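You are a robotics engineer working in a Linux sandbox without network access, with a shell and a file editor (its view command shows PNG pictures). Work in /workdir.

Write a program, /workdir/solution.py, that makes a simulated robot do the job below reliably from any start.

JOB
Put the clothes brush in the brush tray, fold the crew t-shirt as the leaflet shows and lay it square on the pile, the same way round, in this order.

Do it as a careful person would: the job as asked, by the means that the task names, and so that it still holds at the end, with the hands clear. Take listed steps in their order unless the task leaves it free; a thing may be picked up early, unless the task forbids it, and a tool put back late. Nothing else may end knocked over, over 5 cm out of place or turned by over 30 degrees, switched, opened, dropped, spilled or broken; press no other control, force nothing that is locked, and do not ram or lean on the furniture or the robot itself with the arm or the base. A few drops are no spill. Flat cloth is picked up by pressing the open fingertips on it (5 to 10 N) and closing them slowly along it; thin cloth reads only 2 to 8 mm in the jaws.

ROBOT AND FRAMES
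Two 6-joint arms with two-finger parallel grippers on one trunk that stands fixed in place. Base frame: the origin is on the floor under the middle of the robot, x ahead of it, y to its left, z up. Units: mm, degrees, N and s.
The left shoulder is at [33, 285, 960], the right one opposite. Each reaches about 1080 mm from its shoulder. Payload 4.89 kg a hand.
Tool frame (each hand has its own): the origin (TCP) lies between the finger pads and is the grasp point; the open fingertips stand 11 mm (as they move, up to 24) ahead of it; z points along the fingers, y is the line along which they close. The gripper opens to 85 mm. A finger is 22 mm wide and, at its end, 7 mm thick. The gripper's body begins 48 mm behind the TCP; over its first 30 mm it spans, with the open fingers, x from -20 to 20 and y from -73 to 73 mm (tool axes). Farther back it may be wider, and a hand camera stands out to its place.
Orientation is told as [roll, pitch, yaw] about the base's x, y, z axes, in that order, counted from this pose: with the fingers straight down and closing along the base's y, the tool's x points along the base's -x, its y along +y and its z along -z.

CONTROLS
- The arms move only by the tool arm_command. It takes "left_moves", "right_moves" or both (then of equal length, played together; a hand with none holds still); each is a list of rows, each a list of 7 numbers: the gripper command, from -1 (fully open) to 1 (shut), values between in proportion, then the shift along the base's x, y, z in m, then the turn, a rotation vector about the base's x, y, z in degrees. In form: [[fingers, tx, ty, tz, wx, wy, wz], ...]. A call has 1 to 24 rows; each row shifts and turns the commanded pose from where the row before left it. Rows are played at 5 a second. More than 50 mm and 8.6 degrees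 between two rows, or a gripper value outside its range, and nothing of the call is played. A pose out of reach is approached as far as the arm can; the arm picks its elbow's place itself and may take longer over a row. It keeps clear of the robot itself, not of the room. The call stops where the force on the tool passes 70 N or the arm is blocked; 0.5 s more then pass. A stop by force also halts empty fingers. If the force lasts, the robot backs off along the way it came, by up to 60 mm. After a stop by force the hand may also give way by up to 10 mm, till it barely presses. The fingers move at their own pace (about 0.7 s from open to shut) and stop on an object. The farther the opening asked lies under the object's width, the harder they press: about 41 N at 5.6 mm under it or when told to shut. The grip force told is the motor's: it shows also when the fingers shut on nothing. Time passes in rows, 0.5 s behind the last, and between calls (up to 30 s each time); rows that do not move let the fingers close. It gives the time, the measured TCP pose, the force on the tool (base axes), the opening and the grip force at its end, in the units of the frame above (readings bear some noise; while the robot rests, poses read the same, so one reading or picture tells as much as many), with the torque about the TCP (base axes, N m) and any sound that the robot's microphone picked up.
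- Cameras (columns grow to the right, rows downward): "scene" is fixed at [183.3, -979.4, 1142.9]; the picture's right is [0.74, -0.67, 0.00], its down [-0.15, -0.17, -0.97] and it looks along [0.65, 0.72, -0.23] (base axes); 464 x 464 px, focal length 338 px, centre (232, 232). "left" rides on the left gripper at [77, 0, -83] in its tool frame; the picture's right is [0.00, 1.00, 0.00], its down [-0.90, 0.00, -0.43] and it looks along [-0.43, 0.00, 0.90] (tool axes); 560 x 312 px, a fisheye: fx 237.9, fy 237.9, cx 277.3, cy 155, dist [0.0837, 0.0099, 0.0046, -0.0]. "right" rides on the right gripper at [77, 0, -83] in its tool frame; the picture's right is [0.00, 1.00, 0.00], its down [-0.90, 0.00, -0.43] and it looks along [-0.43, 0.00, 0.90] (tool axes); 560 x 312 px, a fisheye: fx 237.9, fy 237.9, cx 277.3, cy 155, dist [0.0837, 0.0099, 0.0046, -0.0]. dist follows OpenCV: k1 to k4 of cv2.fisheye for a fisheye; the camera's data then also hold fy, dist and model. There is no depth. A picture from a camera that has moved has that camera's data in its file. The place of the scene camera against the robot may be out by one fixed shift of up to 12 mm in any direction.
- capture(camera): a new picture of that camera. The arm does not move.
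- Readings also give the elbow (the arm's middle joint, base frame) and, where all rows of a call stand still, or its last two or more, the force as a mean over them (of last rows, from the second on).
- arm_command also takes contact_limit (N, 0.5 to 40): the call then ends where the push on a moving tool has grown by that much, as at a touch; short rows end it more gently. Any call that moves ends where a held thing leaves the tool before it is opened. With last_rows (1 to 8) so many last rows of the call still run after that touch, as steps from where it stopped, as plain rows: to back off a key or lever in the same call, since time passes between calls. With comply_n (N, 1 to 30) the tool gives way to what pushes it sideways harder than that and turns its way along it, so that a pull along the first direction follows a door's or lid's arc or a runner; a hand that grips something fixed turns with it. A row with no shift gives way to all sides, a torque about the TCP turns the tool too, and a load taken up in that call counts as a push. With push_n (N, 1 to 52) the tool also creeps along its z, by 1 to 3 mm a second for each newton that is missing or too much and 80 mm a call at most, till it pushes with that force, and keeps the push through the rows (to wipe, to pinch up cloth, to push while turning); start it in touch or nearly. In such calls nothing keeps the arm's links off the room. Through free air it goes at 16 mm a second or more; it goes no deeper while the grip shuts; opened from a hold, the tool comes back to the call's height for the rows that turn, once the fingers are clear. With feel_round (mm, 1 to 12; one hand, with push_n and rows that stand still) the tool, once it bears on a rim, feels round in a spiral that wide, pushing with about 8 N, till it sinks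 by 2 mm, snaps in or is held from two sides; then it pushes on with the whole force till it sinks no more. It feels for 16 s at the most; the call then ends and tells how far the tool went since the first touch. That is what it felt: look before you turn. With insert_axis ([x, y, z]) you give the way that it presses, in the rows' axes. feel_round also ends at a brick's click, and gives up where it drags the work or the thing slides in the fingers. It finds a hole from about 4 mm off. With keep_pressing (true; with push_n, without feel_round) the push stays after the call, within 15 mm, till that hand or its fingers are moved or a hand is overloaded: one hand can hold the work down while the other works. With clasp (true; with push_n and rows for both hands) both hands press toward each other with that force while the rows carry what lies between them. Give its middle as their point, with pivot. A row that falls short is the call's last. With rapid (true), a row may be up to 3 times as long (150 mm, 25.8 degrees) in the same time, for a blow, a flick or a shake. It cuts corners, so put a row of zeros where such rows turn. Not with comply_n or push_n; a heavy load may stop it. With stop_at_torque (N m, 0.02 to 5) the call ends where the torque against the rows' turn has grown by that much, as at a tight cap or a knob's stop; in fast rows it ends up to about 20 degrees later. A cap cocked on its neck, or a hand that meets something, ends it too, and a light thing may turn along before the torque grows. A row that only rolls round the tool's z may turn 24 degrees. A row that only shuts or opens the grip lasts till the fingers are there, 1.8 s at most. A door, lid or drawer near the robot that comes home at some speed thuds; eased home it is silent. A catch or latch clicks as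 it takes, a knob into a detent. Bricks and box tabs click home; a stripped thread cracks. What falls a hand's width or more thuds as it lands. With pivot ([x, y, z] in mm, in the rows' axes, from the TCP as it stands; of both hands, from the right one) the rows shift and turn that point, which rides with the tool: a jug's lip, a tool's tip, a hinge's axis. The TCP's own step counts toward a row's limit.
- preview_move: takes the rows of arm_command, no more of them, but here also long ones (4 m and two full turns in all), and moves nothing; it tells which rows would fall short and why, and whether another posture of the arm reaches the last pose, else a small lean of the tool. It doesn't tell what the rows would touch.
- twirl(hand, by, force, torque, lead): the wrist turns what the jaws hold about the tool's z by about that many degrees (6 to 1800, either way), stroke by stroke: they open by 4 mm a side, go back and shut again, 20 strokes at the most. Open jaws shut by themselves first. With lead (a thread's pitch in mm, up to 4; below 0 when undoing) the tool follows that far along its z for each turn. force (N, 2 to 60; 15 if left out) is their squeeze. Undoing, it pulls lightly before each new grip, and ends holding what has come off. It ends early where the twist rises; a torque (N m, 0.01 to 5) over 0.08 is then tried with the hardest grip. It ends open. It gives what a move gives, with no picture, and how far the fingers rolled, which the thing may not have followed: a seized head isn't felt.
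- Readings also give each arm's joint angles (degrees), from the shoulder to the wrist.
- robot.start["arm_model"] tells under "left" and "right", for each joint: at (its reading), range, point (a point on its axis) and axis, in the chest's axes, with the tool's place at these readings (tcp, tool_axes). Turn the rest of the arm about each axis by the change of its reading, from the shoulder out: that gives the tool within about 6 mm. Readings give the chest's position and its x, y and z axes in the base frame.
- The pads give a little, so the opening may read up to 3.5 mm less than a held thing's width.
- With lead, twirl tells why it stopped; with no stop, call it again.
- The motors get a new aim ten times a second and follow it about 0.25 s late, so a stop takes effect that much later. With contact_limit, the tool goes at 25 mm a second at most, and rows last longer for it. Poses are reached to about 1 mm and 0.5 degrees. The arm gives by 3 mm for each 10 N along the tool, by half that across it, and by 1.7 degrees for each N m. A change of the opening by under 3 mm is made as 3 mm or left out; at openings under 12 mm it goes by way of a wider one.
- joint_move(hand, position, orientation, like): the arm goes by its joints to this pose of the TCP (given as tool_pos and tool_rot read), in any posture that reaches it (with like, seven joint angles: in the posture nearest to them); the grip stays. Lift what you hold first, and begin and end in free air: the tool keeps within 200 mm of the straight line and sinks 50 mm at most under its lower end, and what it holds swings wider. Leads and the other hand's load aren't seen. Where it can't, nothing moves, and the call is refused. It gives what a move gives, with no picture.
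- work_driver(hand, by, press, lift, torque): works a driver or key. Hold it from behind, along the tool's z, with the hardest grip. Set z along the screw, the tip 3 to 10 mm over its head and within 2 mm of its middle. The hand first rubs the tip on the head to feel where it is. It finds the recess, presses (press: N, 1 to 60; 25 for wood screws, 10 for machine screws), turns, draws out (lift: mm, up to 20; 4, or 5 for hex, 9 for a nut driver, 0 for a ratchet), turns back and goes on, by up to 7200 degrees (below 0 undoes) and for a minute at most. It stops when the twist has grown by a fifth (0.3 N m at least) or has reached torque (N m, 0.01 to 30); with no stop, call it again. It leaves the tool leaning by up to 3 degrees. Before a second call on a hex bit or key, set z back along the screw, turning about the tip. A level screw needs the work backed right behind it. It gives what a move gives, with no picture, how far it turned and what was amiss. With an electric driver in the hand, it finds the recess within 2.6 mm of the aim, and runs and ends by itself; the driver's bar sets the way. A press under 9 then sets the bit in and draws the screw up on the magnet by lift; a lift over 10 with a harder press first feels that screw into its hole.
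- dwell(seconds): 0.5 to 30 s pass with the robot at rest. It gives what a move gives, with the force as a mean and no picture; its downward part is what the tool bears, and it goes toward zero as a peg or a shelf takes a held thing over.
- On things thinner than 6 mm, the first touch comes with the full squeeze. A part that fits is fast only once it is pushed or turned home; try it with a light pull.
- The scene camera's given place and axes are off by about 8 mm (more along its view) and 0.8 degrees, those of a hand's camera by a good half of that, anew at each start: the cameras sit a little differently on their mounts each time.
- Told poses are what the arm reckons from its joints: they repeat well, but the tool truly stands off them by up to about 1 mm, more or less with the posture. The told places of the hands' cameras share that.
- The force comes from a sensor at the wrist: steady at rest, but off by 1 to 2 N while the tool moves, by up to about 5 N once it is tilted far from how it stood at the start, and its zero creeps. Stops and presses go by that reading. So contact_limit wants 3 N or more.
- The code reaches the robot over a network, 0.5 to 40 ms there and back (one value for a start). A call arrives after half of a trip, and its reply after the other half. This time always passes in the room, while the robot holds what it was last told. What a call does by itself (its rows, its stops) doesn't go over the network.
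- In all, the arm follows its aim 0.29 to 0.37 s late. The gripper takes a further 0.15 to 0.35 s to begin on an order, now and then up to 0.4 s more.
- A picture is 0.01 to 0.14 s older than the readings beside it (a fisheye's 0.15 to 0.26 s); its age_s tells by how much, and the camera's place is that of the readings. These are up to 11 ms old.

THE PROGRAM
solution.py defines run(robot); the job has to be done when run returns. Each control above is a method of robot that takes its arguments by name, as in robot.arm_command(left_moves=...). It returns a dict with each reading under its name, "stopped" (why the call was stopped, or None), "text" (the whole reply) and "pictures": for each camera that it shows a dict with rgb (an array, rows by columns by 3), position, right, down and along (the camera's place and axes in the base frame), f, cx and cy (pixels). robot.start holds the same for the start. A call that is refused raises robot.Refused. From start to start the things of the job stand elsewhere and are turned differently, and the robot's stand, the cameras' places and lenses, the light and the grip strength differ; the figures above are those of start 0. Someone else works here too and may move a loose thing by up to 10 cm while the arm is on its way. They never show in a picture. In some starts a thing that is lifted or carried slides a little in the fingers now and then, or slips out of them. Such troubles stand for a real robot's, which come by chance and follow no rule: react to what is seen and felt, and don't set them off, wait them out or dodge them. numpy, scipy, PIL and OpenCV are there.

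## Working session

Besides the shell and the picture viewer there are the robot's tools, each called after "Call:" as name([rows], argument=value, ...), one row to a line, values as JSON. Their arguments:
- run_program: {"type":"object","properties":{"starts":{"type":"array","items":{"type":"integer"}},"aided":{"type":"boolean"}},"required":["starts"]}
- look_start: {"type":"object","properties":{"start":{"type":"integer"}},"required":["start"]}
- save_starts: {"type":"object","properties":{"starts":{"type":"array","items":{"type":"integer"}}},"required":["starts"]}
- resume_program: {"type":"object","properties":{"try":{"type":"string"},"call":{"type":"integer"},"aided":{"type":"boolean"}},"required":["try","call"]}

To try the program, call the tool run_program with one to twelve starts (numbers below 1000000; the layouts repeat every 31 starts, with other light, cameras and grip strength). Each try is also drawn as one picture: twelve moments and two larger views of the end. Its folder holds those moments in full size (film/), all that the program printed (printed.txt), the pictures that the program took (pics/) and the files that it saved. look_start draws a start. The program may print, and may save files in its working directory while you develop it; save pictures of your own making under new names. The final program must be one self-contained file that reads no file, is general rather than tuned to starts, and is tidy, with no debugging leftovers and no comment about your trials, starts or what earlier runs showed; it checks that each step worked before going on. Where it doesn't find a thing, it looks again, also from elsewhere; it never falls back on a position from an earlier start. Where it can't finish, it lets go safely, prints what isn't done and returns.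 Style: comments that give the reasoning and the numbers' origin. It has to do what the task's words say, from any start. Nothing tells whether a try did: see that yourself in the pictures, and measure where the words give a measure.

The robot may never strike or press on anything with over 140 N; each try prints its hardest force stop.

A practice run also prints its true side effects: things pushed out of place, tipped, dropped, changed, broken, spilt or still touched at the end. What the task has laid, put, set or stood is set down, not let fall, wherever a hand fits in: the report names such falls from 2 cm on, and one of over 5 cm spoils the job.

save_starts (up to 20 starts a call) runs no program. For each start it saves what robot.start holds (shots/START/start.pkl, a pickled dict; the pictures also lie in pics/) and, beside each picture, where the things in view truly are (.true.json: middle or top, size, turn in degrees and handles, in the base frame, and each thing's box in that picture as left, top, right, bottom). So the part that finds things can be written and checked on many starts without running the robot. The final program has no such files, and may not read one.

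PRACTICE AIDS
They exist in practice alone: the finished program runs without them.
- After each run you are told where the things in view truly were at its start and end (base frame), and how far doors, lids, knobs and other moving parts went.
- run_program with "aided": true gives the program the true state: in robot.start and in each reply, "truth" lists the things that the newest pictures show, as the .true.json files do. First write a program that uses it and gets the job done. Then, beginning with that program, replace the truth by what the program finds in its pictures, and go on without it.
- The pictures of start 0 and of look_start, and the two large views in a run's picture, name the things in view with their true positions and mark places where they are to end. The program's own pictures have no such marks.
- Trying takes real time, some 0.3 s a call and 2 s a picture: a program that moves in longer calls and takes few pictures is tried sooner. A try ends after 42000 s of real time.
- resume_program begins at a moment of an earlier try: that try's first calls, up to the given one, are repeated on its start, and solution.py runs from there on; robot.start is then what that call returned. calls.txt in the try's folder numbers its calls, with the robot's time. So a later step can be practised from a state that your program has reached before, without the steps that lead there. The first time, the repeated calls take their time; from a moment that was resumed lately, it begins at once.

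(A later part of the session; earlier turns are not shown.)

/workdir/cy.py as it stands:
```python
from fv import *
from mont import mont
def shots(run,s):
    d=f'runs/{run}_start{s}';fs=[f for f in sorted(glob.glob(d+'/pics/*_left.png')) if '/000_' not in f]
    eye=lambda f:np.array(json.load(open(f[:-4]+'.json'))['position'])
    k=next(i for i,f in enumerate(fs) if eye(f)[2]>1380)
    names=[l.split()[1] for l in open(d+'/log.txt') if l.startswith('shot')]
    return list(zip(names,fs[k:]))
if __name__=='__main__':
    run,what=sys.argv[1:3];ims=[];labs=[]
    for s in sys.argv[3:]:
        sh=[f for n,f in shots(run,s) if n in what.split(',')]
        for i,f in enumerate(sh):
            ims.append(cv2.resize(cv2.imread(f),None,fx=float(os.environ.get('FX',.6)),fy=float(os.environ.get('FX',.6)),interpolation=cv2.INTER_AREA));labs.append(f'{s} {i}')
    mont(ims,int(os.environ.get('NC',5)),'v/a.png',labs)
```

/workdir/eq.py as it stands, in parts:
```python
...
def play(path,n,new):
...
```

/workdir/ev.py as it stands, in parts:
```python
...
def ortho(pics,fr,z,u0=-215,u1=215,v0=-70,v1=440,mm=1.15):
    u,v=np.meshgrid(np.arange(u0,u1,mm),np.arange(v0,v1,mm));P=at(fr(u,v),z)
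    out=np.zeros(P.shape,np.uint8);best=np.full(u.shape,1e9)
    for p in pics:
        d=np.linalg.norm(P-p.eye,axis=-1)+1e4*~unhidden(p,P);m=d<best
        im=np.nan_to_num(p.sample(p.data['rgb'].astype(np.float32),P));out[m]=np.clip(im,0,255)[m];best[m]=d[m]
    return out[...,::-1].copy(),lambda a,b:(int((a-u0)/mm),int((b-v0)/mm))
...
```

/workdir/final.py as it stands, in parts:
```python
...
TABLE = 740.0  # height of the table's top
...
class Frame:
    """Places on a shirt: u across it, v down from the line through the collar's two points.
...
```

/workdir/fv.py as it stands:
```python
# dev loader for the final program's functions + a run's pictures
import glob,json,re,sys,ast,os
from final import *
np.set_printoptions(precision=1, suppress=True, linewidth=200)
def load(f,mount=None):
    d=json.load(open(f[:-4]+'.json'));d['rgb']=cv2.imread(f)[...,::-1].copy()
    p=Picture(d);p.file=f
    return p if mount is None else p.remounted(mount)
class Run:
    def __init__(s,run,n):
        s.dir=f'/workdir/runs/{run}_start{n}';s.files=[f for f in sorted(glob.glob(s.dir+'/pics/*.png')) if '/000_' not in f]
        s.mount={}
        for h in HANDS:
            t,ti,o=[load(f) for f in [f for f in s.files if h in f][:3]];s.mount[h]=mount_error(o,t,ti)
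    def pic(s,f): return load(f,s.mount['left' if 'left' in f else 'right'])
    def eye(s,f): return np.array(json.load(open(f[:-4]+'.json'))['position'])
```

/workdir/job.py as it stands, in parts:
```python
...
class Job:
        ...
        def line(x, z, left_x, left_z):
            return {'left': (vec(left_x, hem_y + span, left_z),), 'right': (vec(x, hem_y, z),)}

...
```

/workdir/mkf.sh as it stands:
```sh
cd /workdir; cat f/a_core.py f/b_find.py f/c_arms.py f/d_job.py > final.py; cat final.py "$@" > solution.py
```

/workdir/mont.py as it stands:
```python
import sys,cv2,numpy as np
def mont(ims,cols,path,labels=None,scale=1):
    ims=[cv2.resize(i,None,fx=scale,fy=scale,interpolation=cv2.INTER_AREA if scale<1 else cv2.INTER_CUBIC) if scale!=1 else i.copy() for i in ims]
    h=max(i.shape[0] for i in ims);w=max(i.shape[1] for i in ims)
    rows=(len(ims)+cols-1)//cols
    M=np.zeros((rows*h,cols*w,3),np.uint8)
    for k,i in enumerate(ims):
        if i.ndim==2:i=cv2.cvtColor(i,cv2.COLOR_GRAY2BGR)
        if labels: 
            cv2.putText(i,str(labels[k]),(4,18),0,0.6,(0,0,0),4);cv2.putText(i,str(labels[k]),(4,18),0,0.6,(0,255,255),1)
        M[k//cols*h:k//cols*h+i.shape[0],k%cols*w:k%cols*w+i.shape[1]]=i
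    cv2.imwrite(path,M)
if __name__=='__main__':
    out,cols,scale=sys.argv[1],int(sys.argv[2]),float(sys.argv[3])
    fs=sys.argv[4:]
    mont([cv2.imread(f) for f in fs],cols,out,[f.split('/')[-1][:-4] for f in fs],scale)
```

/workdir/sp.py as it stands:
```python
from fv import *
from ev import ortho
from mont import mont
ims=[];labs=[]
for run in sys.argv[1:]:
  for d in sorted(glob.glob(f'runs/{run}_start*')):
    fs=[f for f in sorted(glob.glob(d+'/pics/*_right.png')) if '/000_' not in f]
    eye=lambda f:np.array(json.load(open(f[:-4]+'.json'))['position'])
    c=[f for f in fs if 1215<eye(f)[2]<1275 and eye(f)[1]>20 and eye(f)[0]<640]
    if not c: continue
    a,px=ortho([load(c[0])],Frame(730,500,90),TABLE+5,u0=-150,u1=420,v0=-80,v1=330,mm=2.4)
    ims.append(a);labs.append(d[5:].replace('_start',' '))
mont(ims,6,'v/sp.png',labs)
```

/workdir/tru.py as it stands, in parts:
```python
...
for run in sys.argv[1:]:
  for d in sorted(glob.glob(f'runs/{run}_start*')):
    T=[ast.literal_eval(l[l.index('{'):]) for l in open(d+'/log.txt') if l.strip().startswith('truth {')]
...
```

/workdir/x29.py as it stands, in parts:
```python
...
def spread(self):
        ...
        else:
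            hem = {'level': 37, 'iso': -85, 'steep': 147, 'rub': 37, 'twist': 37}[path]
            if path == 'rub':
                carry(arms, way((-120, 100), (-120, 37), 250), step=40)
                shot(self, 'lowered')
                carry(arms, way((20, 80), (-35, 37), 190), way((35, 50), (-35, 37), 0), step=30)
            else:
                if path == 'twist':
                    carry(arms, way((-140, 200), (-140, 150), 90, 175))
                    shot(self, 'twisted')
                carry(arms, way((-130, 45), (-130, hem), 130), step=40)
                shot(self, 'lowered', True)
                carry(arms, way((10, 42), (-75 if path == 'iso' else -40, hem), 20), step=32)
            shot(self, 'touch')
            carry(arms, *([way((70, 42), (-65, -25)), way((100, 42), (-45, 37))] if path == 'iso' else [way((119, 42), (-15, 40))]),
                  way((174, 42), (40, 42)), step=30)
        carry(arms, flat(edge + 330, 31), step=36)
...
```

```bash
cd /workdir && sed -i 's/(-140, 150), 90, 175))/(-140, 150), 90, 155))/' x29.py && sh mkf.sh x29.py && cat > m29.py <<'E'
import sys
sys.argv=['x']
exec(open('eq.py').read().split("if __name__")[0])
for n in (2604,2639,2667,2703,2730):
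    try: play('/workdir/solution.py',n,1)
    except SystemExit: print(n,'exit ok')
E
python m29.py 2>&1 | tail -20; python -c "
for n in [2604, 2639, 2667, 2703, 2730, 2772, 2805, 2828, 2879, 2906, 2924, 2954]: print(n, n%31, (n//31)%12)"
```

```text
2604 exit ok
2639 exit ok
2667 exit ok
2703 exit ok
2730 exit ok
2604 0 0
2639 4 1
2667 1 2
2703 6 3
2730 2 4
2772 13 5
2805 15 6
2828 7 7
2879 27 8
2906 23 9
2924 10 10
2954 9 11
```

Call:
run_program(starts=[2604,2639,2667,2703,2730,2772,2805,2828,2879,2906,2924,2954], aided=true)

```text
start 2604: the program ran to its end; ended at 175 s after 124 calls; force stops 0; side effects: crew tee is still touched; picture: runs/029_start2604/film.png
truly, at the start (base frame, mm): clothes brush middle [821.0, -484.0, 796.0], turned -78.0 degrees; crew tray top [726.0, 347.0, 744.0], turned 8.0 degrees; orange crew t-shirt middle [845.0, 15.0, 749.0], its own corners (two of the hem, then the upper outer ends) [[927.0, -86.0, 775.0], [772.0, 81.0, 765.0], [892.0, -300.0, 741.0], [832.0, 367.0, 741.0]], the middle of its top edge [1032.0, 58.0, 742.0], 50% lying open; folded crew t-shirt middle [833.0, -496.0, 769.0], turned -88.0 degrees; folded crew t-shirt middle [838.0, -491.0, 749.0], turned -91.0 degrees; brush tray middle [726.0, 347.0, 751.0], turned 8.0 degrees
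truly, at the end (base frame, mm): clothes brush middle [722.0, 596.0, 760.0], turned -93.0 degrees; crew tray top [712.0, 597.0, 744.0], turned 90.0 degrees; orange crew t-shirt middle [774.0, 146.0, 725.0], its own corners (two of the hem, then the upper outer ends) [[1008.0, -211.0, 744.0], [580.0, -215.0, 679.0], [574.0, 302.0, 543.0], [1096.0, 351.0, 754.0]], the middle of its top edge [746.0, 449.0, 742.0], 82% lying open

start 2639: the program ran to its end; ended at 178 s after 124 calls; force stops 0; side effects: crew tee is still touched; picture: runs/029_start2639/film.png
truly, at the start (base frame, mm): clothes brush middle [848.0, -448.0, 796.0], turned -90.0 degrees; crew tray top [707.0, 310.0, 744.0], turned 8.0 degrees; orange crew t-shirt middle [845.0, 65.0, 749.0], its own corners (two of the hem, then the upper outer ends) [[927.0, -36.0, 775.0], [772.0, 131.0, 765.0], [892.0, -250.0, 741.0], [832.0, 417.0, 741.0]], the middle of its top edge [1032.0, 108.0, 742.0], 50% lying open; brush tray middle [707.0, 310.0, 751.0], turned 8.0 degrees
truly, at the end (base frame, mm): clothes brush middle [721.0, 644.0, 760.0], turned -93.0 degrees; crew tray top [713.0, 646.0, 744.0], turned 90.0 degrees; orange crew t-shirt middle [768.0, 173.0, 723.0], its own corners (two of the hem, then the upper outer ends) [[1004.0, -182.0, 745.0], [580.0, -192.0, 679.0], [576.0, 326.0, 533.0], [1095.0, 378.0, 753.0]], the middle of its top edge [734.0, 475.0, 742.0], 81% lying open

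start 2667: the program ran to its end; ended at 192 s after 129 calls; force stops 0; side effects: crew tee is still touched; picture: runs/029_start2667/film.png
truly, at the start (base frame, mm): clothes brush middle [838.0, -384.0, 796.0], turned -85.0 degrees; crew tray top [698.0, 391.0, 744.0], turned -21.0 degrees; orange crew t-shirt middle [845.0, 115.0, 749.0], its own corners (two of the hem, then the upper outer ends) [[927.0, 14.0, 775.0], [772.0, 181.0, 765.0], [892.0, -200.0, 741.0], [832.0, 467.0, 741.0]], the middle of its top edge [1032.0, 158.0, 742.0], 50% lying open; brush tray middle [698.0, 391.0, 751.0], turned -21.0 degrees; folded crew t-shirt middle [848.0, -397.0, 769.0], turned -95.0 degrees; folded crew t-shirt middle [853.0, -399.0, 749.0], turned -98.0 degrees
truly, at the end (base frame, mm): clothes brush middle [719.0, 673.0, 760.0], turned -90.0 degrees; orange crew t-shirt middle [772.0, 174.0, 724.0], its own corners (two of the hem, then the upper outer ends) [[1003.0, -182.0, 753.0], [580.0, -187.0, 680.0], [574.0, 330.0, 539.0], [1095.0, 378.0, 758.0]], the middle of its top edge [742.0, 475.0, 742.0], 81% lying open

start 2703: the program ran to its end; ended at 188 s after 126 calls; force stops 0; side effects: crew tee is still touched; picture: runs/029_start2703/film.png
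truly, at the start (base frame, mm): clothes brush middle [890.0, -364.0, 796.0], turned -67.0 degrees; crew tray top [753.0, 386.0, 744.0], turned -7.0 degrees; orange crew t-shirt middle [895.0, 165.0, 749.0], its own corners (two of the hem, then the upper outer ends) [[977.0, 64.0, 775.0], [822.0, 231.0, 765.0], [942.0, -150.0, 741.0], [882.0, 517.0, 741.0]], the middle of its top edge [1082.0, 208.0, 742.0], 50% lying open; brush tray middle [753.0, 386.0, 751.0], turned -7.0 degrees
truly, at the end (base frame, mm): orange crew t-shirt middle [785.0, 200.0, 710.0], its own corners (two of the hem, then the upper outer ends) [[1002.0, -159.0, 742.0], [613.0, -153.0, 628.0], [629.0, 357.0, 488.0], [1095.0, 402.0, 757.0]], the middle of its top edge [743.0, 500.0, 742.0], 72% lying open

start 2730: the program ran to its end; ended at 184 s after 128 calls; force stops 0; side effects: crew tee is still touched; picture: runs/029_start2730/film.png
truly, at the start (base frame, mm): clothes brush middle [843.0, -310.0, 796.0], turned -86.0 degrees; crew tray top [677.0, 456.0, 744.0], turned -1.0 degrees; orange crew t-shirt middle [845.0, 215.0, 749.0], its own corners (two of the hem, then the upper outer ends) [[927.0, 114.0, 775.0], [772.0, 281.0, 765.0], [892.0, -100.0, 741.0], [833.0, 567.0, 741.0]], the middle of its top edge [1032.0, 258.0, 742.0], 50% lying open; brush tray middle [677.0, 456.0, 751.0], turned -1.0 degrees
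truly, at the end (base frame, mm): clothes brush middle [721.0, 798.0, 760.0], turned -92.0 degrees; orange crew t-shirt middle [774.0, 233.0, 725.0], its own corners (two of the hem, then the upper outer ends) [[1004.0, -127.0, 749.0], [572.0, -125.0, 688.0], [578.0, 394.0, 544.0], [1097.0, 434.0, 760.0]], the middle of its top edge [750.0, 537.0, 742.0], 82% lying open

start 2772: the program ran to its end; ended at 197 s after 141 calls; force stops 0; side effects: crew tee is still touched; picture: runs/029_start2772/film.png
truly, at the start (base frame, mm): clothes brush middle [910.0, -349.0, 796.0], turned -76.0 degrees; crew tray top [736.0, 390.0, 744.0], turned -1.0 degrees; orange crew t-shirt middle [895.0, 165.0, 749.0], its own corners (two of the hem, then the upper outer ends) [[977.0, 64.0, 775.0], [822.0, 231.0, 765.0], [942.0, -150.0, 741.0], [882.0, 517.0, 741.0]], the middle of its top edge [1082.0, 208.0, 742.0], 50% lying open; brush tray middle [736.0, 390.0, 751.0], turned -1.0 degrees
truly, at the end (base frame, mm): clothes brush middle [769.0, 744.0, 760.0], turned -94.0 degrees; crew tray top [762.0, 748.0, 744.0], turned 90.0 degrees; orange crew t-shirt middle [786.0, 185.0, 710.0], its own corners (two of the hem, then the upper outer ends) [[980.0, -154.0, 774.0], [600.0, -142.0, 631.0], [637.0, 339.0, 487.0], [1091.0, 389.0, 761.0]], the middle of its top edge [743.0, 484.0, 742.0], 72% lying open

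start 2805: the program ran to its end; ended at 186 s after 124 calls; force stops 0; side effects: crew tee is still touched; picture: runs/029_start2805/film.png
truly, at the start (base frame, mm): clothes brush middle [850.0, -349.0, 796.0], turned -70.0 degrees; crew tray top [696.0, 421.0, 744.0], turned 18.0 degrees; orange crew t-shirt middle [845.0, 165.0, 749.0], its own corners (two of the hem, then the upper outer ends) [[927.0, 64.0, 775.0], [772.0, 231.0, 765.0], [892.0, -150.0, 741.0], [832.0, 517.0, 741.0]], the middle of its top edge [1032.0, 208.0, 742.0], 50% lying open; brush tray middle [696.0, 421.0, 751.0], turned 18.0 degrees; folded crew t-shirt middle [864.0, -359.0, 769.0], turned -81.0 degrees; folded crew t-shirt middle [866.0, -346.0, 749.0], turned -84.0 degrees
truly, at the end (base frame, mm): clothes brush middle [720.0, 747.0, 760.0], turned -93.0 degrees; orange crew t-shirt middle [776.0, 198.0, 725.0], its own corners (two of the hem, then the upper outer ends) [[1012.0, -158.0, 743.0], [585.0, -164.0, 681.0], [575.0, 350.0, 542.0], [1093.0, 407.0, 759.0]], the middle of its top edge [745.0, 499.0, 742.0], 82% lying open

start 2828: the program ran to its end; ended at 180 s after 129 calls; force stops 0; side effects: crew tee is still touched; picture: runs/029_start2828/film.png
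truly, at the start (base frame, mm): clothes brush middle [830.0, -501.0, 796.0], turned -73.0 degrees; crew tray top [720.0, 348.0, 744.0], turned 1.0 degrees; orange crew t-shirt middle [845.0, 15.0, 749.0], its own corners (two of the hem, then the upper outer ends) [[927.0, -86.0, 775.0], [772.0, 81.0, 765.0], [892.0, -300.0, 741.0], [832.0, 367.0, 741.0]], the middle of its top edge [1032.0, 58.0, 742.0], 50% lying open; brush tray middle [720.0, 348.0, 751.0], turned 1.0 degrees; folded crew t-shirt middle [842.0, -512.0, 769.0], turned -83.0 degrees; folded crew t-shirt middle [845.0, -501.0, 749.0], turned -86.0 degrees
truly, at the end (base frame, mm): clothes brush middle [718.0, 597.0, 760.0], turned -94.0 degrees; crew tray top [713.0, 597.0, 744.0], turned 90.0 degrees; orange crew t-shirt middle [770.0, 148.0, 723.0], its own corners (two of the hem, then the upper outer ends) [[999.0, -211.0, 742.0], [575.0, -211.0, 670.0], [578.0, 306.0, 536.0], [1089.0, 351.0, 758.0]], the middle of its top edge [741.0, 450.0, 742.0], 81% lying open; brush tray middle [713.0, 597.0, 751.0], turned 90.0 degrees

start 2879: the program ran to its end; ended at 184 s after 126 calls; force stops 0; side effects: crew tee is still touched; picture: runs/029_start2879/film.png
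truly, at the start (base frame, mm): clothes brush middle [882.0, -360.0, 796.0], turned -85.0 degrees; crew tray top [720.0, 358.0, 744.0], turned 3.0 degrees; orange crew t-shirt middle [895.0, 165.0, 749.0], its own corners (two of the hem, then the upper outer ends) [[977.0, 64.0, 775.0], [822.0, 231.0, 765.0], [942.0, -150.0, 741.0], [882.0, 517.0, 741.0]], the middle of its top edge [1082.0, 208.0, 742.0], 50% lying open; brush tray middle [720.0, 358.0, 751.0], turned 3.0 degrees
truly, at the end (base frame, mm): clothes brush middle [771.0, 742.0, 760.0], turned -95.0 degrees; crew tray top [765.0, 747.0, 744.0], turned 90.0 degrees; orange crew t-shirt middle [777.0, 179.0, 706.0], its own corners (two of the hem, then the upper outer ends) [[990.0, -180.0, 742.0], [615.0, -174.0, 611.0], [629.0, 337.0, 476.0], [1089.0, 381.0, 757.0]], the middle of its top edge [732.0, 480.0, 742.0], 70% lying open

start 2906: the program ran to its end; ended at 185 s after 128 calls; force stops 0; side effects: crew tee is still touched; picture: runs/029_start2906/film.png
truly, at the start (base frame, mm): clothes brush middle [876.0, -315.0, 796.0], turned -75.0 degrees; crew tray top [746.0, 529.0, 744.0], turned -17.0 degrees; orange crew t-shirt middle [895.0, 215.0, 749.0], its own corners (two of the hem, then the upper outer ends) [[977.0, 114.0, 775.0], [822.0, 281.0, 765.0], [942.0, -100.0, 741.0], [883.0, 567.0, 741.0]], the middle of its top edge [1082.0, 258.0, 742.0], 50% lying open; brush tray middle [746.0, 529.0, 751.0], turned -17.0 degrees
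truly, at the end (base frame, mm): clothes brush middle [770.0, 783.0, 760.0], turned -94.0 degrees; crew tray top [765.0, 793.0, 744.0], turned 90.0 degrees; orange crew t-shirt middle [783.0, 229.0, 708.0], its own corners (two of the hem, then the upper outer ends) [[989.0, -135.0, 742.0], [637.0, -122.0, 608.0], [627.0, 395.0, 488.0], [1096.0, 420.0, 757.0]], the middle of its top edge [747.0, 530.0, 742.0], 71% lying open

start 2924: the program ran to its end; ended at 163 s after 112 calls; force stops 0; side effects: crew tee is still touched; picture: runs/029_start2924/film.png
truly, at the start (base frame, mm): clothes brush middle [876.0, -371.0, 796.0], turned -83.0 degrees; crew tray top [755.0, 383.0, 744.0], turned -20.0 degrees; orange crew t-shirt middle [895.0, 115.0, 749.0], its own corners (two of the hem, then the upper outer ends) [[977.0, 14.0, 775.0], [822.0, 181.0, 765.0], [942.0, -200.0, 741.0], [882.0, 467.0, 741.0]], the middle of its top edge [1082.0, 158.0, 742.0], 50% lying open; brush tray middle [755.0, 383.0, 751.0], turned -20.0 degrees; folded crew t-shirt middle [886.0, -384.0, 769.0], turned -94.0 degrees; folded crew t-shirt middle [891.0, -385.0, 749.0], turned -96.0 degrees
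truly, at the end (base frame, mm): clothes brush middle [777.0, 688.0, 760.0], turned -93.0 degrees; crew tray top [763.0, 698.0, 744.0], turned 90.0 degrees; orange crew t-shirt middle [792.0, 184.0, 714.0], its own corners (two of the hem, then the upper outer ends) [[1002.0, -173.0, 760.0], [615.0, -164.0, 630.0], [633.0, 346.0, 501.0], [1094.0, 377.0, 764.0]], the middle of its top edge [760.0, 482.0, 742.0], 71% lying open

start 2954: the program ran to its end; ended at 181 s after 123 calls; force stops 0; side effects: crew tee is still touched; picture: runs/029_start2954/film.png
truly, at the start (base frame, mm): clothes brush middle [833.0, -436.0, 796.0], turned -76.0 degrees; crew tray top [684.0, 375.0, 744.0], turned 11.0 degrees; orange crew t-shirt middle [845.0, 65.0, 749.0], its own corners (two of the hem, then the upper outer ends) [[927.0, -36.0, 775.0], [772.0, 131.0, 765.0], [892.0, -250.0, 741.0], [832.0, 417.0, 741.0]], the middle of its top edge [1032.0, 108.0, 742.0], 50% lying open; brush tray middle [684.0, 375.0, 751.0], turned 11.0 degrees
truly, at the end (base frame, mm): clothes brush middle [721.0, 645.0, 760.0], turned -94.0 degrees; crew tray top [713.0, 646.0, 744.0], turned 90.0 degrees; orange crew t-shirt middle [770.0, 174.0, 723.0], its own corners (two of the hem, then the upper outer ends) [[1002.0, -183.0, 744.0], [580.0, -188.0, 676.0], [575.0, 330.0, 535.0], [1097.0, 378.0, 750.0]], the middle of its top edge [738.0, 476.0, 742.0], 81% lying open
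```

```bash
cd /workdir && for s in 2604 2639 2667 2703 2730 2772 2805 2828 2879 2906 2924 2954; do echo == $s; grep -E 'cycle|spread' runs/029_start$s/log.txt; done; python sp.py 029
```

```text
== 2604
cycle 0 level [60. 75. 86. 99.] good
cycle 1 forced [41. 48. 56. 60.] BAD
cycle 2 level [54. 68. 80. 94.] good
cycle 3 forced [39. 47. 55. 60.] BAD
cycle 4 steep [55. 70. 80. 94.] good
spread Unfolded(x=np.float64(744.7279371610592), y=np.float64(468.5500340388741), angle=np.float64(91.35785049339496), far_top=np.float64(247.36059095478538), far_end=np.float64(245.58052296536272), length=np.float64(678.5490978107953))
== 2639
cycle 0 iso [55. 72. 84. 97.] good
cycle 1 forced [36. 43. 51. 55.] BAD
cycle 2 iso [50. 68. 77. 91.] good
cycle 3 forced [34. 41. 49. 55.] BAD
cycle 4 rub [48. 66. 76. 90.] good
spread Unfolded(x=np.float64(729.6454732768236), y=np.float64(492.1163944986751), angle=np.float64(92.44898351839959), far_top=np.float64(245.37290402438654), far_end=np.float64(244.44104152023516), length=np.float64(675.8856285870222))
== 2667
cycle 0 steep [56. 71. 84. 99.] good
cycle 1 forced [38. 49. 55. 63.] BAD
cycle 2 steep [53. 68. 80. 94.] good
cycle 3 forced [35. 42. 50. 56.] BAD
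cycle 4 twist [54. 69. 80. 95.] good
spread Unfolded(x=np.float64(740.133379118068), y=np.float64(494.01427990334554), angle=np.float64(91.74523631353732), far_top=np.float64(246.25223513665213), far_end=np.float64(248.8743358153048), length=np.float64(677.0419004173308))
== 2703
cycle 0 level [ 60.  76.  89. 103.] good
cycle 1 forced [44. 53. 61. 67.] BAD
cycle 2 rub [ 58.  75.  86. 100.] good
cycle 3 forced [46. 54. 62. 67.] BAD
cycle 4 level [59. 75. 86. 99.] good
spread Unfolded(x=np.float64(744.4148621064155), y=np.float64(521.7082611676826), angle=np.float64(89.73110942492096), far_top=np.float64(254.32672577624638), far_end=np.float64(260.7124230084791), length=np.float64(672.860788230645))
== 2730
cycle 0 iso [ 63.  79.  93. 108.] good
cycle 1 forced [44. 51. 60. 66.] BAD
cycle 2 twist [ 61.  76.  88. 103.] good
cycle 3 forced [45. 51. 60. 66.] BAD
cycle 4 iso [ 60.  75.  88. 103.] good
spread Unfolded(x=np.float64(750.4334198591197), y=np.float64(553.9505397252776), angle=np.float64(89.28512974744129), far_top=np.float64(251.63505446298936), far_end=np.float64(265.6485720319431), length=np.float64(674.0966529574179))
== 2772
cycle 0 steep [ 62.  77.  90. 103.] good
cycle 1 forced [56. 71. 77. 87.] BAD
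cycle 2 level [ 60.  76.  87. 101.] good
cycle 3 forced [56. 71. 79. 88.] BAD
cycle 4 steep [ 60.  75.  87. 101.] good
spread Unfolded(x=np.float64(742.5872152050016), y=np.float64(503.68651728274625), angle=np.float64(90.23906960960821), far_top=np.float64(250.91980735590275), far_end=np.float64(255.7158827520064), length=np.float64(670.3267878338753))
== 2805
cycle 0 level [58. 74. 86. 99.] good
cycle 1 forced [52. 65. 70. 79.] BAD
cycle 2 iso [56. 73. 84. 98.] good
cycle 3 forced [50. 64. 72. 79.] BAD
cycle 4 rub [56. 74. 84. 98.] good
spread Unfolded(x=np.float64(744.3604008156669), y=np.float64(516.3977772466836), angle=np.float64(91.76478870987563), far_top=np.float64(249.0907591401603), far_end=np.float64(247.0507057607391), length=np.float64(676.9939332842159))
== 2828
cycle 0 iso [ 59.  74.  86. 101.] good
cycle 1 forced [39. 51. 56. 65.] BAD
cycle 2 steep [56. 71. 83. 98.] good
cycle 3 forced [40. 51. 57. 66.] BAD
cycle 4 twist [58. 73. 83. 97.] good
spread Unfolded(x=np.float64(736.6669852764924), y=np.float64(469.23263806095304), angle=np.float64(91.32506388576877), far_top=np.float64(248.4173061922232), far_end=np.float64(246.6957909991299), length=np.float64(680.2252430392577))
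== 2879
cycle 0 steep [ 59.  75.  88. 103.] good
cycle 1 forced [42. 50. 59. 64.] BAD
cycle 2 rub [ 58.  75.  86. 100.] good
cycle 3 forced [41. 50. 60. 65.] BAD
cycle 4 level [53. 71. 81. 95.] good
spread Unfolded(x=np.float64(734.5129510785483), y=np.float64(498.71898760648594), angle=np.float64(89.95401877983845), far_top=np.float64(251.77518738746397), far_end=np.float64(259.1518384326735), length=np.float64(667.5465256421346))
== 2906
cycle 0 level [ 57.  75.  87. 102.] good
cycle 1 forced [46. 54. 65. 71.] BAD
cycle 2 twist [ 60.  78.  89. 104.] good
cycle 3 forced [44. 53. 62. 68.] BAD
cycle 4 iso [ 62.  78.  89. 105.] good
spread Unfolded(x=np.float64(746.6990215933695), y=np.float64(549.7820893378889), angle=np.float64(89.69591149927331), far_top=np.float64(249.58970228538442), far_end=np.float64(244.16623891858558), length=np.float64(678.6932086341018))
== 2924
cycle 0 iso [ 67.  81.  94. 108.] good
cycle 1 forced [59. 74. 79. 92.] good
cycle 2 forced [56. 74. 80. 91.] good
cycle 3 forced [55. 72. 78. 90.] good
spread Unfolded(x=np.float64(761.1518774702307), y=np.float64(504.2627719954164), angle=np.float64(89.90646061868023), far_top=np.float64(246.51695789045428), far_end=np.float64(245.88491225459518), length=np.float64(663.2871729055831))
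== 2954
cycle 0 steep [57. 73. 86. 99.] good
cycle 1 forced [35. 43. 51. 57.] BAD
cycle 2 iso [54. 70. 79. 93.] good
cycle 3 forced [34. 41. 49. 57.] BAD
cycle 4 rub [54. 71. 79. 93.] good
spread Unfolded(x=np.float64(734.6928612353228), y=np.float64(492.8784285566804), angle=np.float64(91.4390373002792), far_top=np.float64(248.6870074265883), far_end=np.float64(249.70368226051707), length=np.float64(677.211280840298))
```

View /workdir/v/sp.png

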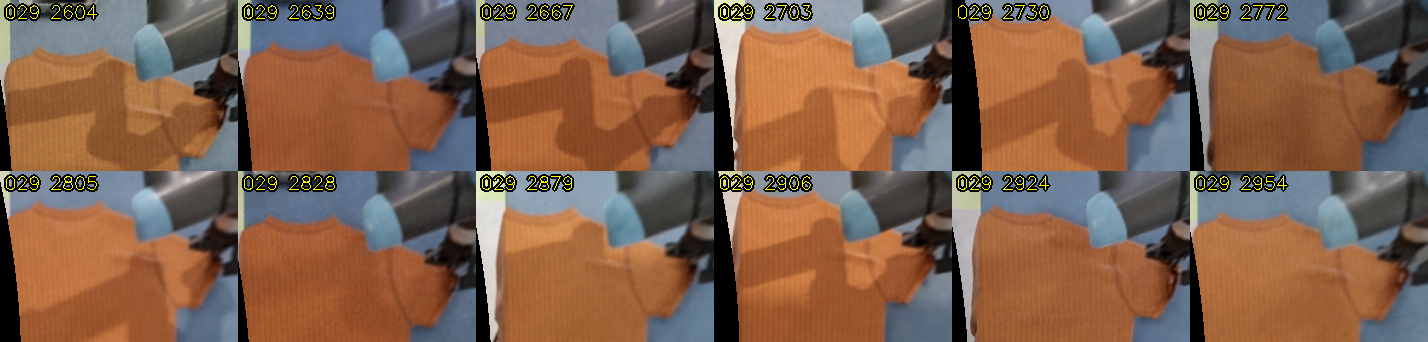

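```bash
cd /workdir && cat > cy3.py <<'E'
from cy import *
from ev import ortho
run=sys.argv[1];ims=[];labs=[]
for s in sys.argv[2:]:
    sh=[f for n,f in shots(run,s) if n=='halfway'];row=[]
    for f in sh:
        P=load(f);fr=Frame(P.eye[0]-322+20,P.eye[1]+77+153,90)
        im,px=ortho([P],fr,TABLE+6,u0=60,u1=340,v0=-20,v1=200,mm=2)
        pts=[(78,0),(92,15),(145,37),(207,62),(365,148)]
        for a,b in zip(pts,pts[1:]):cv2.line(im,px(*a),px(*b),(0,255,0),1)
        row.append(im)
    row+=[row[0]*0]*(5-len(row))
    ims.append(np.hstack(row));labs.append(s)
mont(ims,2,'v/a.png',labs)
E
python cy3.py 029 2604 2639 2667 2703 2730 2772 2805 2828 2879 2906 2924 2954
cat > sp2.py <<'E'
from fv import *
from ev import ortho
from mont import mont
ims=[];labs=[]
for run in sys.argv[1:]:
  for d in sorted(glob.glob(f'runs/{run}_start*')):
    fs=[f for f in sorted(glob.glob(d+'/pics/*_right.png')) if '/000_' not in f]
    eye=lambda f:np.array(json.load(open(f[:-4]+'.json'))['position'])
    c=[f for f in fs if 1215<eye(f)[2]<1275 and eye(f)[1]>20 and eye(f)[0]<640]
    if not c: continue
    a,px=ortho([load(c[0])],Frame(730,500,90),TABLE+5,u0=-150,u1=420,v0=-80,v1=780,mm=2.4)
    ims.append(a);labs.append(d[5:].replace('_start',' '))
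mont(ims,6,'v/sp.png',labs)
E
python sp2.py 029
```

```text
Traceback (most recent call last):
  File "/workdir/cy3.py", line 5, in <module>
    sh=[f for n,f in shots(run,s) if n=='halfway'];row=[]
                     ~~~~~^^^^^^^
  File "/workdir/cy.py", line 6, in shots
    k=next(i for i,f in enumerate(fs) if eye(f)[2]>1380)
StopIteration
```

View /workdir/v/a.png

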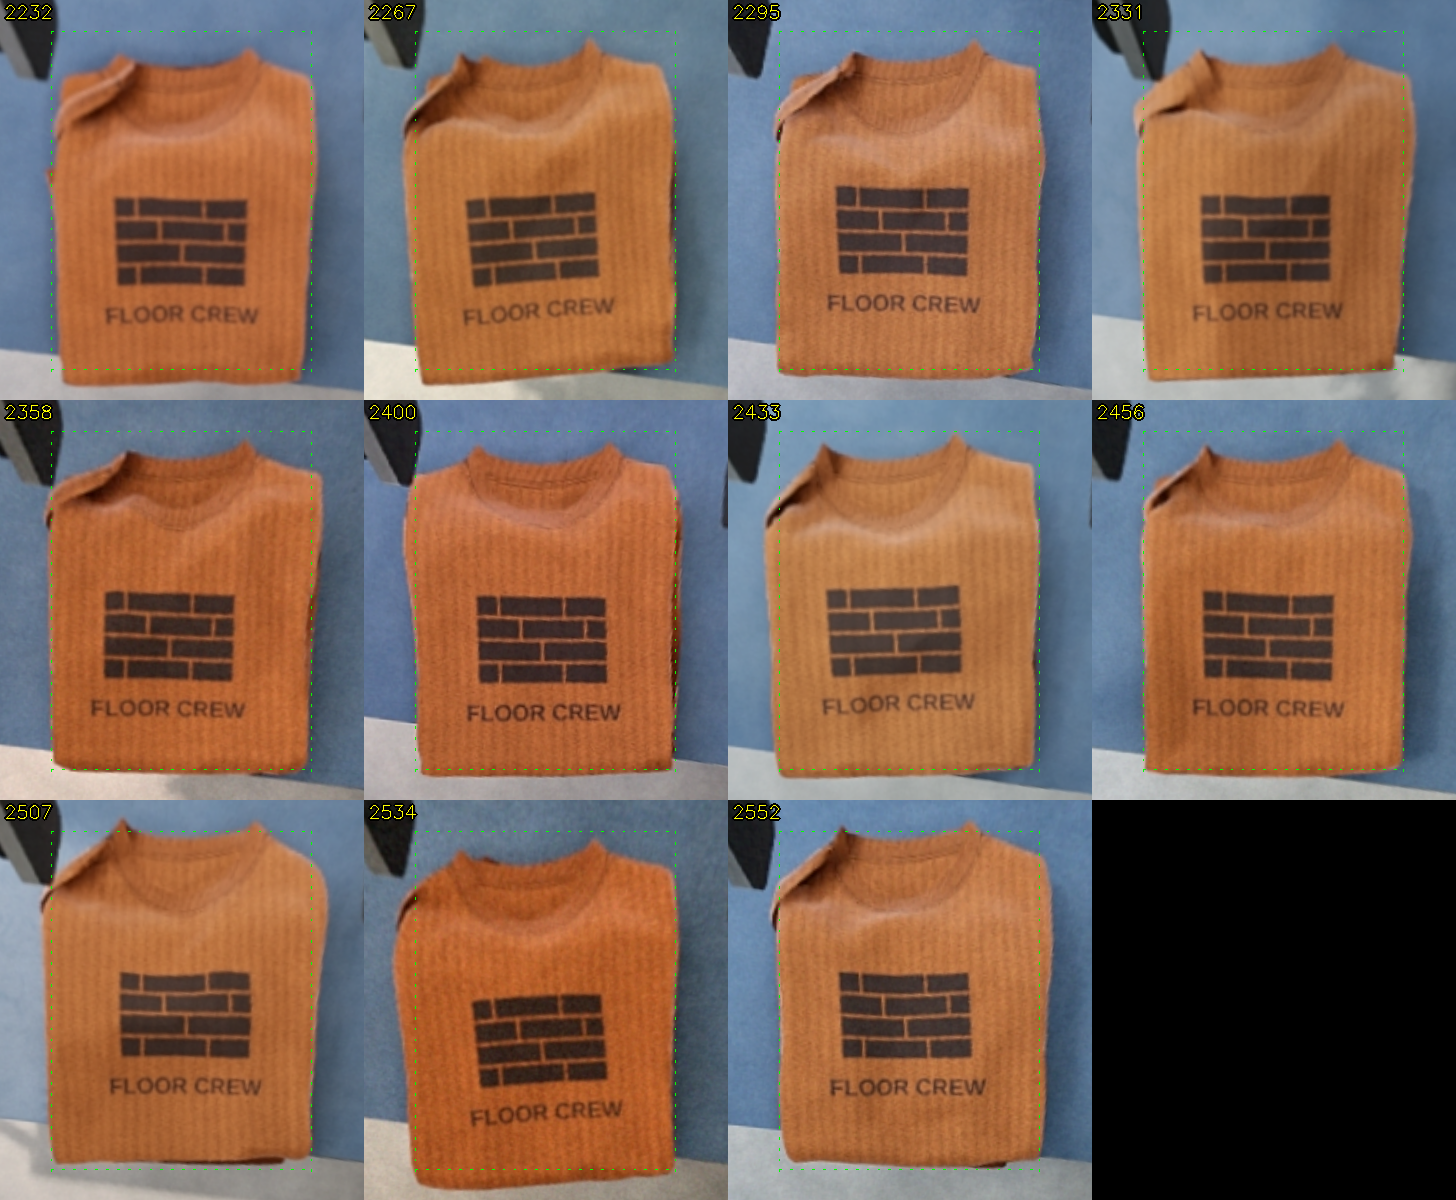

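View /workdir/v/sp.png

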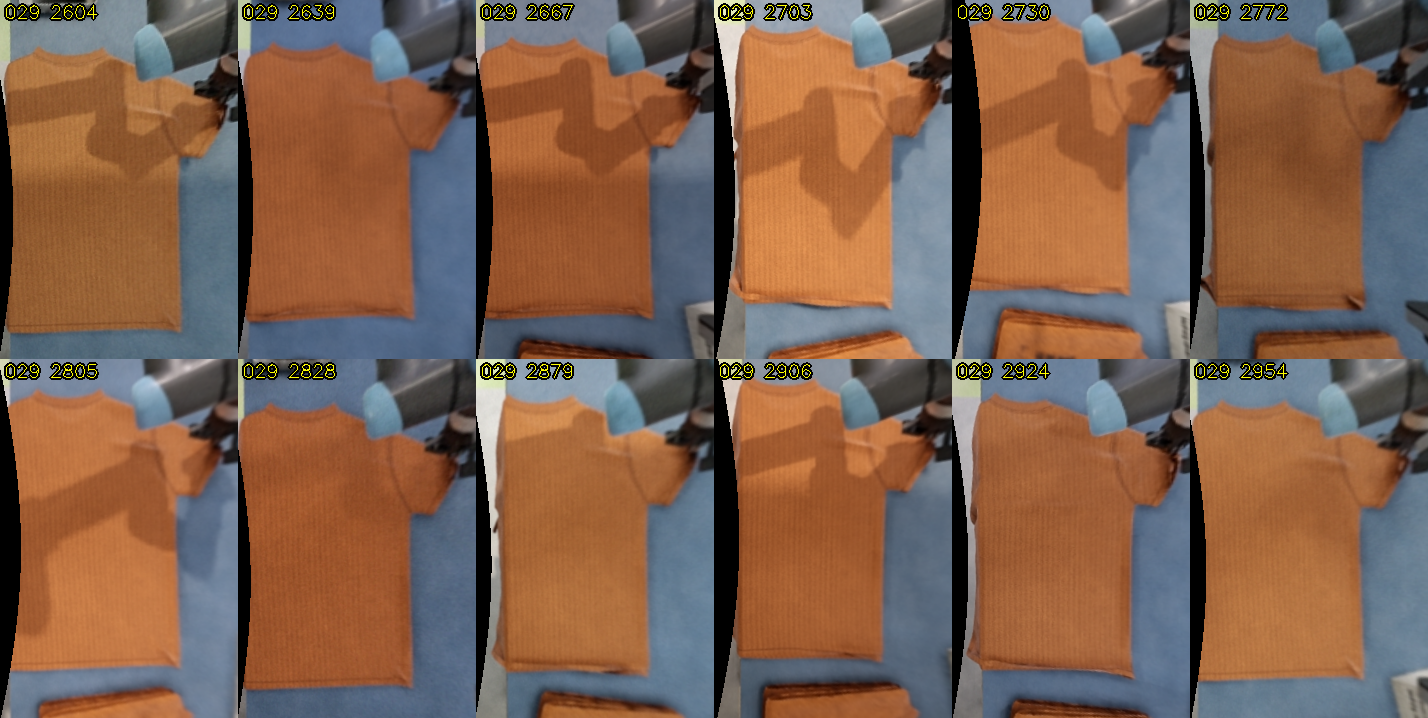

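```bash
cd /workdir && cat > sp3.py <<'E'
from fv import *
from ev import ortho
from mont import mont
ims=[];labs=[]
for run in sys.argv[1:]:
  for d in sorted(glob.glob(f'runs/{run}_start*')):
    fs=[f for f in sorted(glob.glob(d+'/pics/*_right.png')) if '/000_' not in f]
    eye=lambda f:np.array(json.load(open(f[:-4]+'.json'))['position'])
    c=[f for f in fs if 1215<eye(f)[2]<1275 and eye(f)[1]>20 and eye(f)[0]<640]
    if not c: continue
    y=eye(c[0])[1]-230
    a,px=ortho([load(c[0])],Frame(730,y+680,90),TABLE+5,u0=-150,u1=330,v0=600,v1=750,mm=1.3)
    ims.append(a);labs.append(d[5:].replace('_start',' '))
mont(ims,4,'v/sp.png',labs)
E
python sp3.py 029 027 026
```

```text
(no output)
```

View /workdir/v/sp.png

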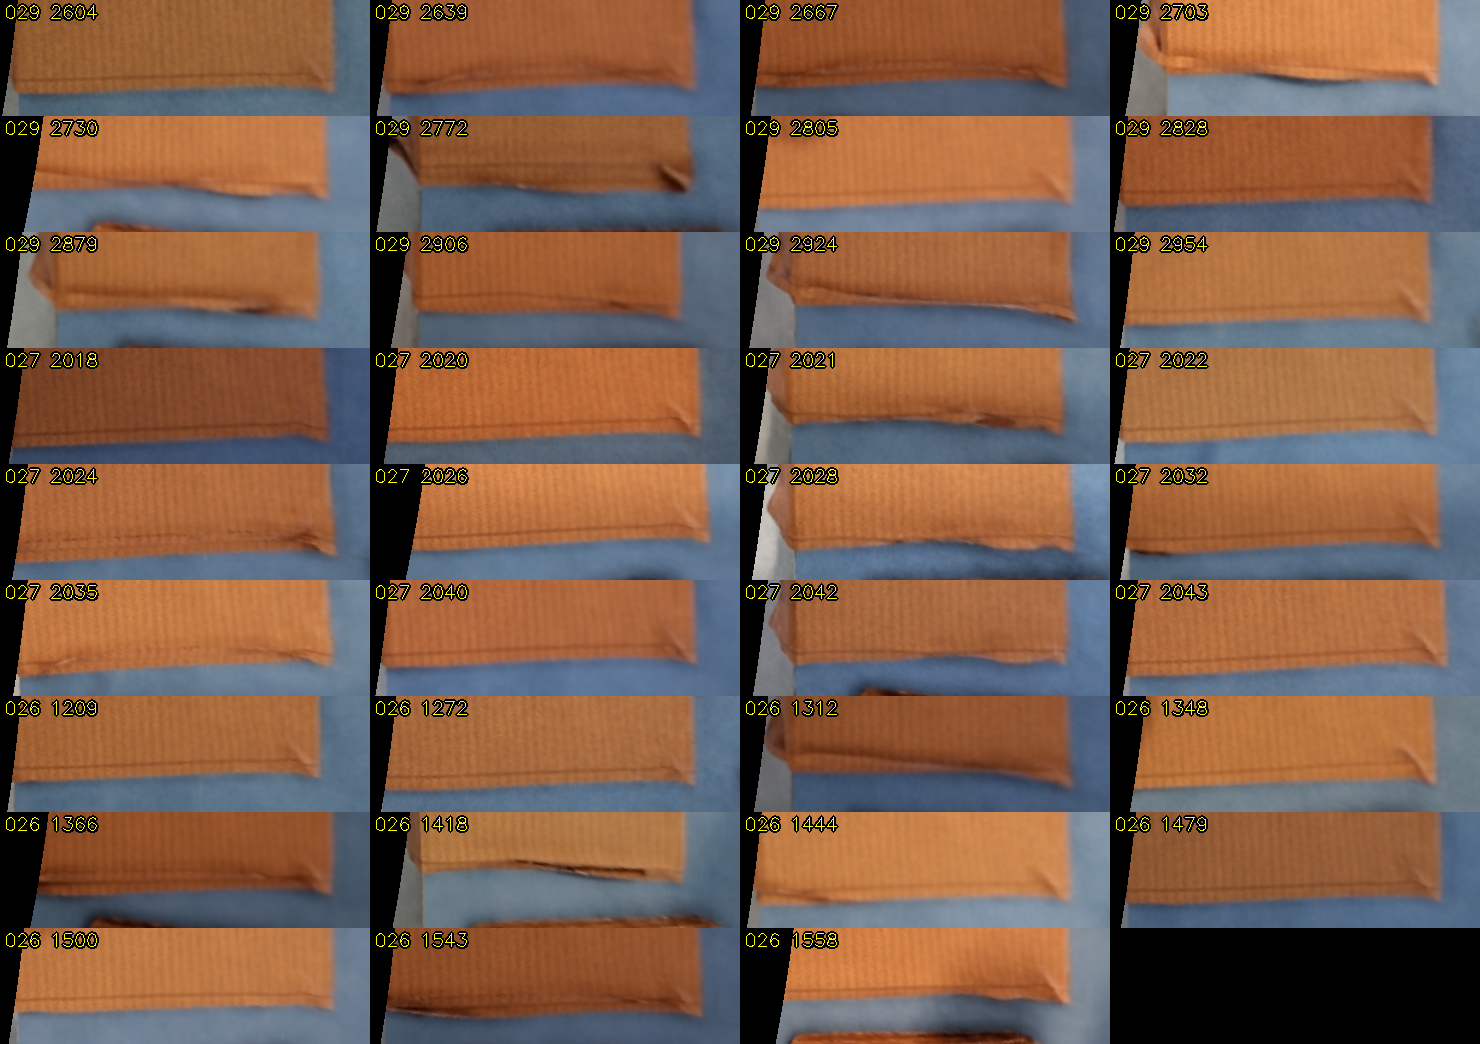

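```bash
cd /workdir && sed -i 's/    k=next(i for i,f in enumerate(fs) if eye(f)\[2\]>1380)//; s/zip(names,fs\[k:\])/zip(names,fs[-len(names):])/' cy.py && python cy3.py 029 2604 2639 2667 2703 2730 2772 2805 2828 2879 2906 2924 2954
cat > sc.py <<'E'
from fv import *
from mont import mont
ims=[];labs=[]
for s in sys.argv[2:]:
    d=f'runs/{sys.argv[1]}_start{s}';fs=[f for f in sorted(glob.glob(d+'/pics/*_scene.png')) if '/000_' not in f]
    for f in fs[:2]:
        im=cv2.imread(f)[180:400,120:340]
        ims.append(cv2.resize(im,None,fx=1.1,fy=1.1,interpolation=cv2.INTER_CUBIC));labs.append(f'{s}')
mont(ims,6,'v/b.png',labs)
E
python sc.py 029 2604 2639 2667 2703 2730 2772 2805 2828 2879 2906 2924 2954
```

```text
(no output)
```

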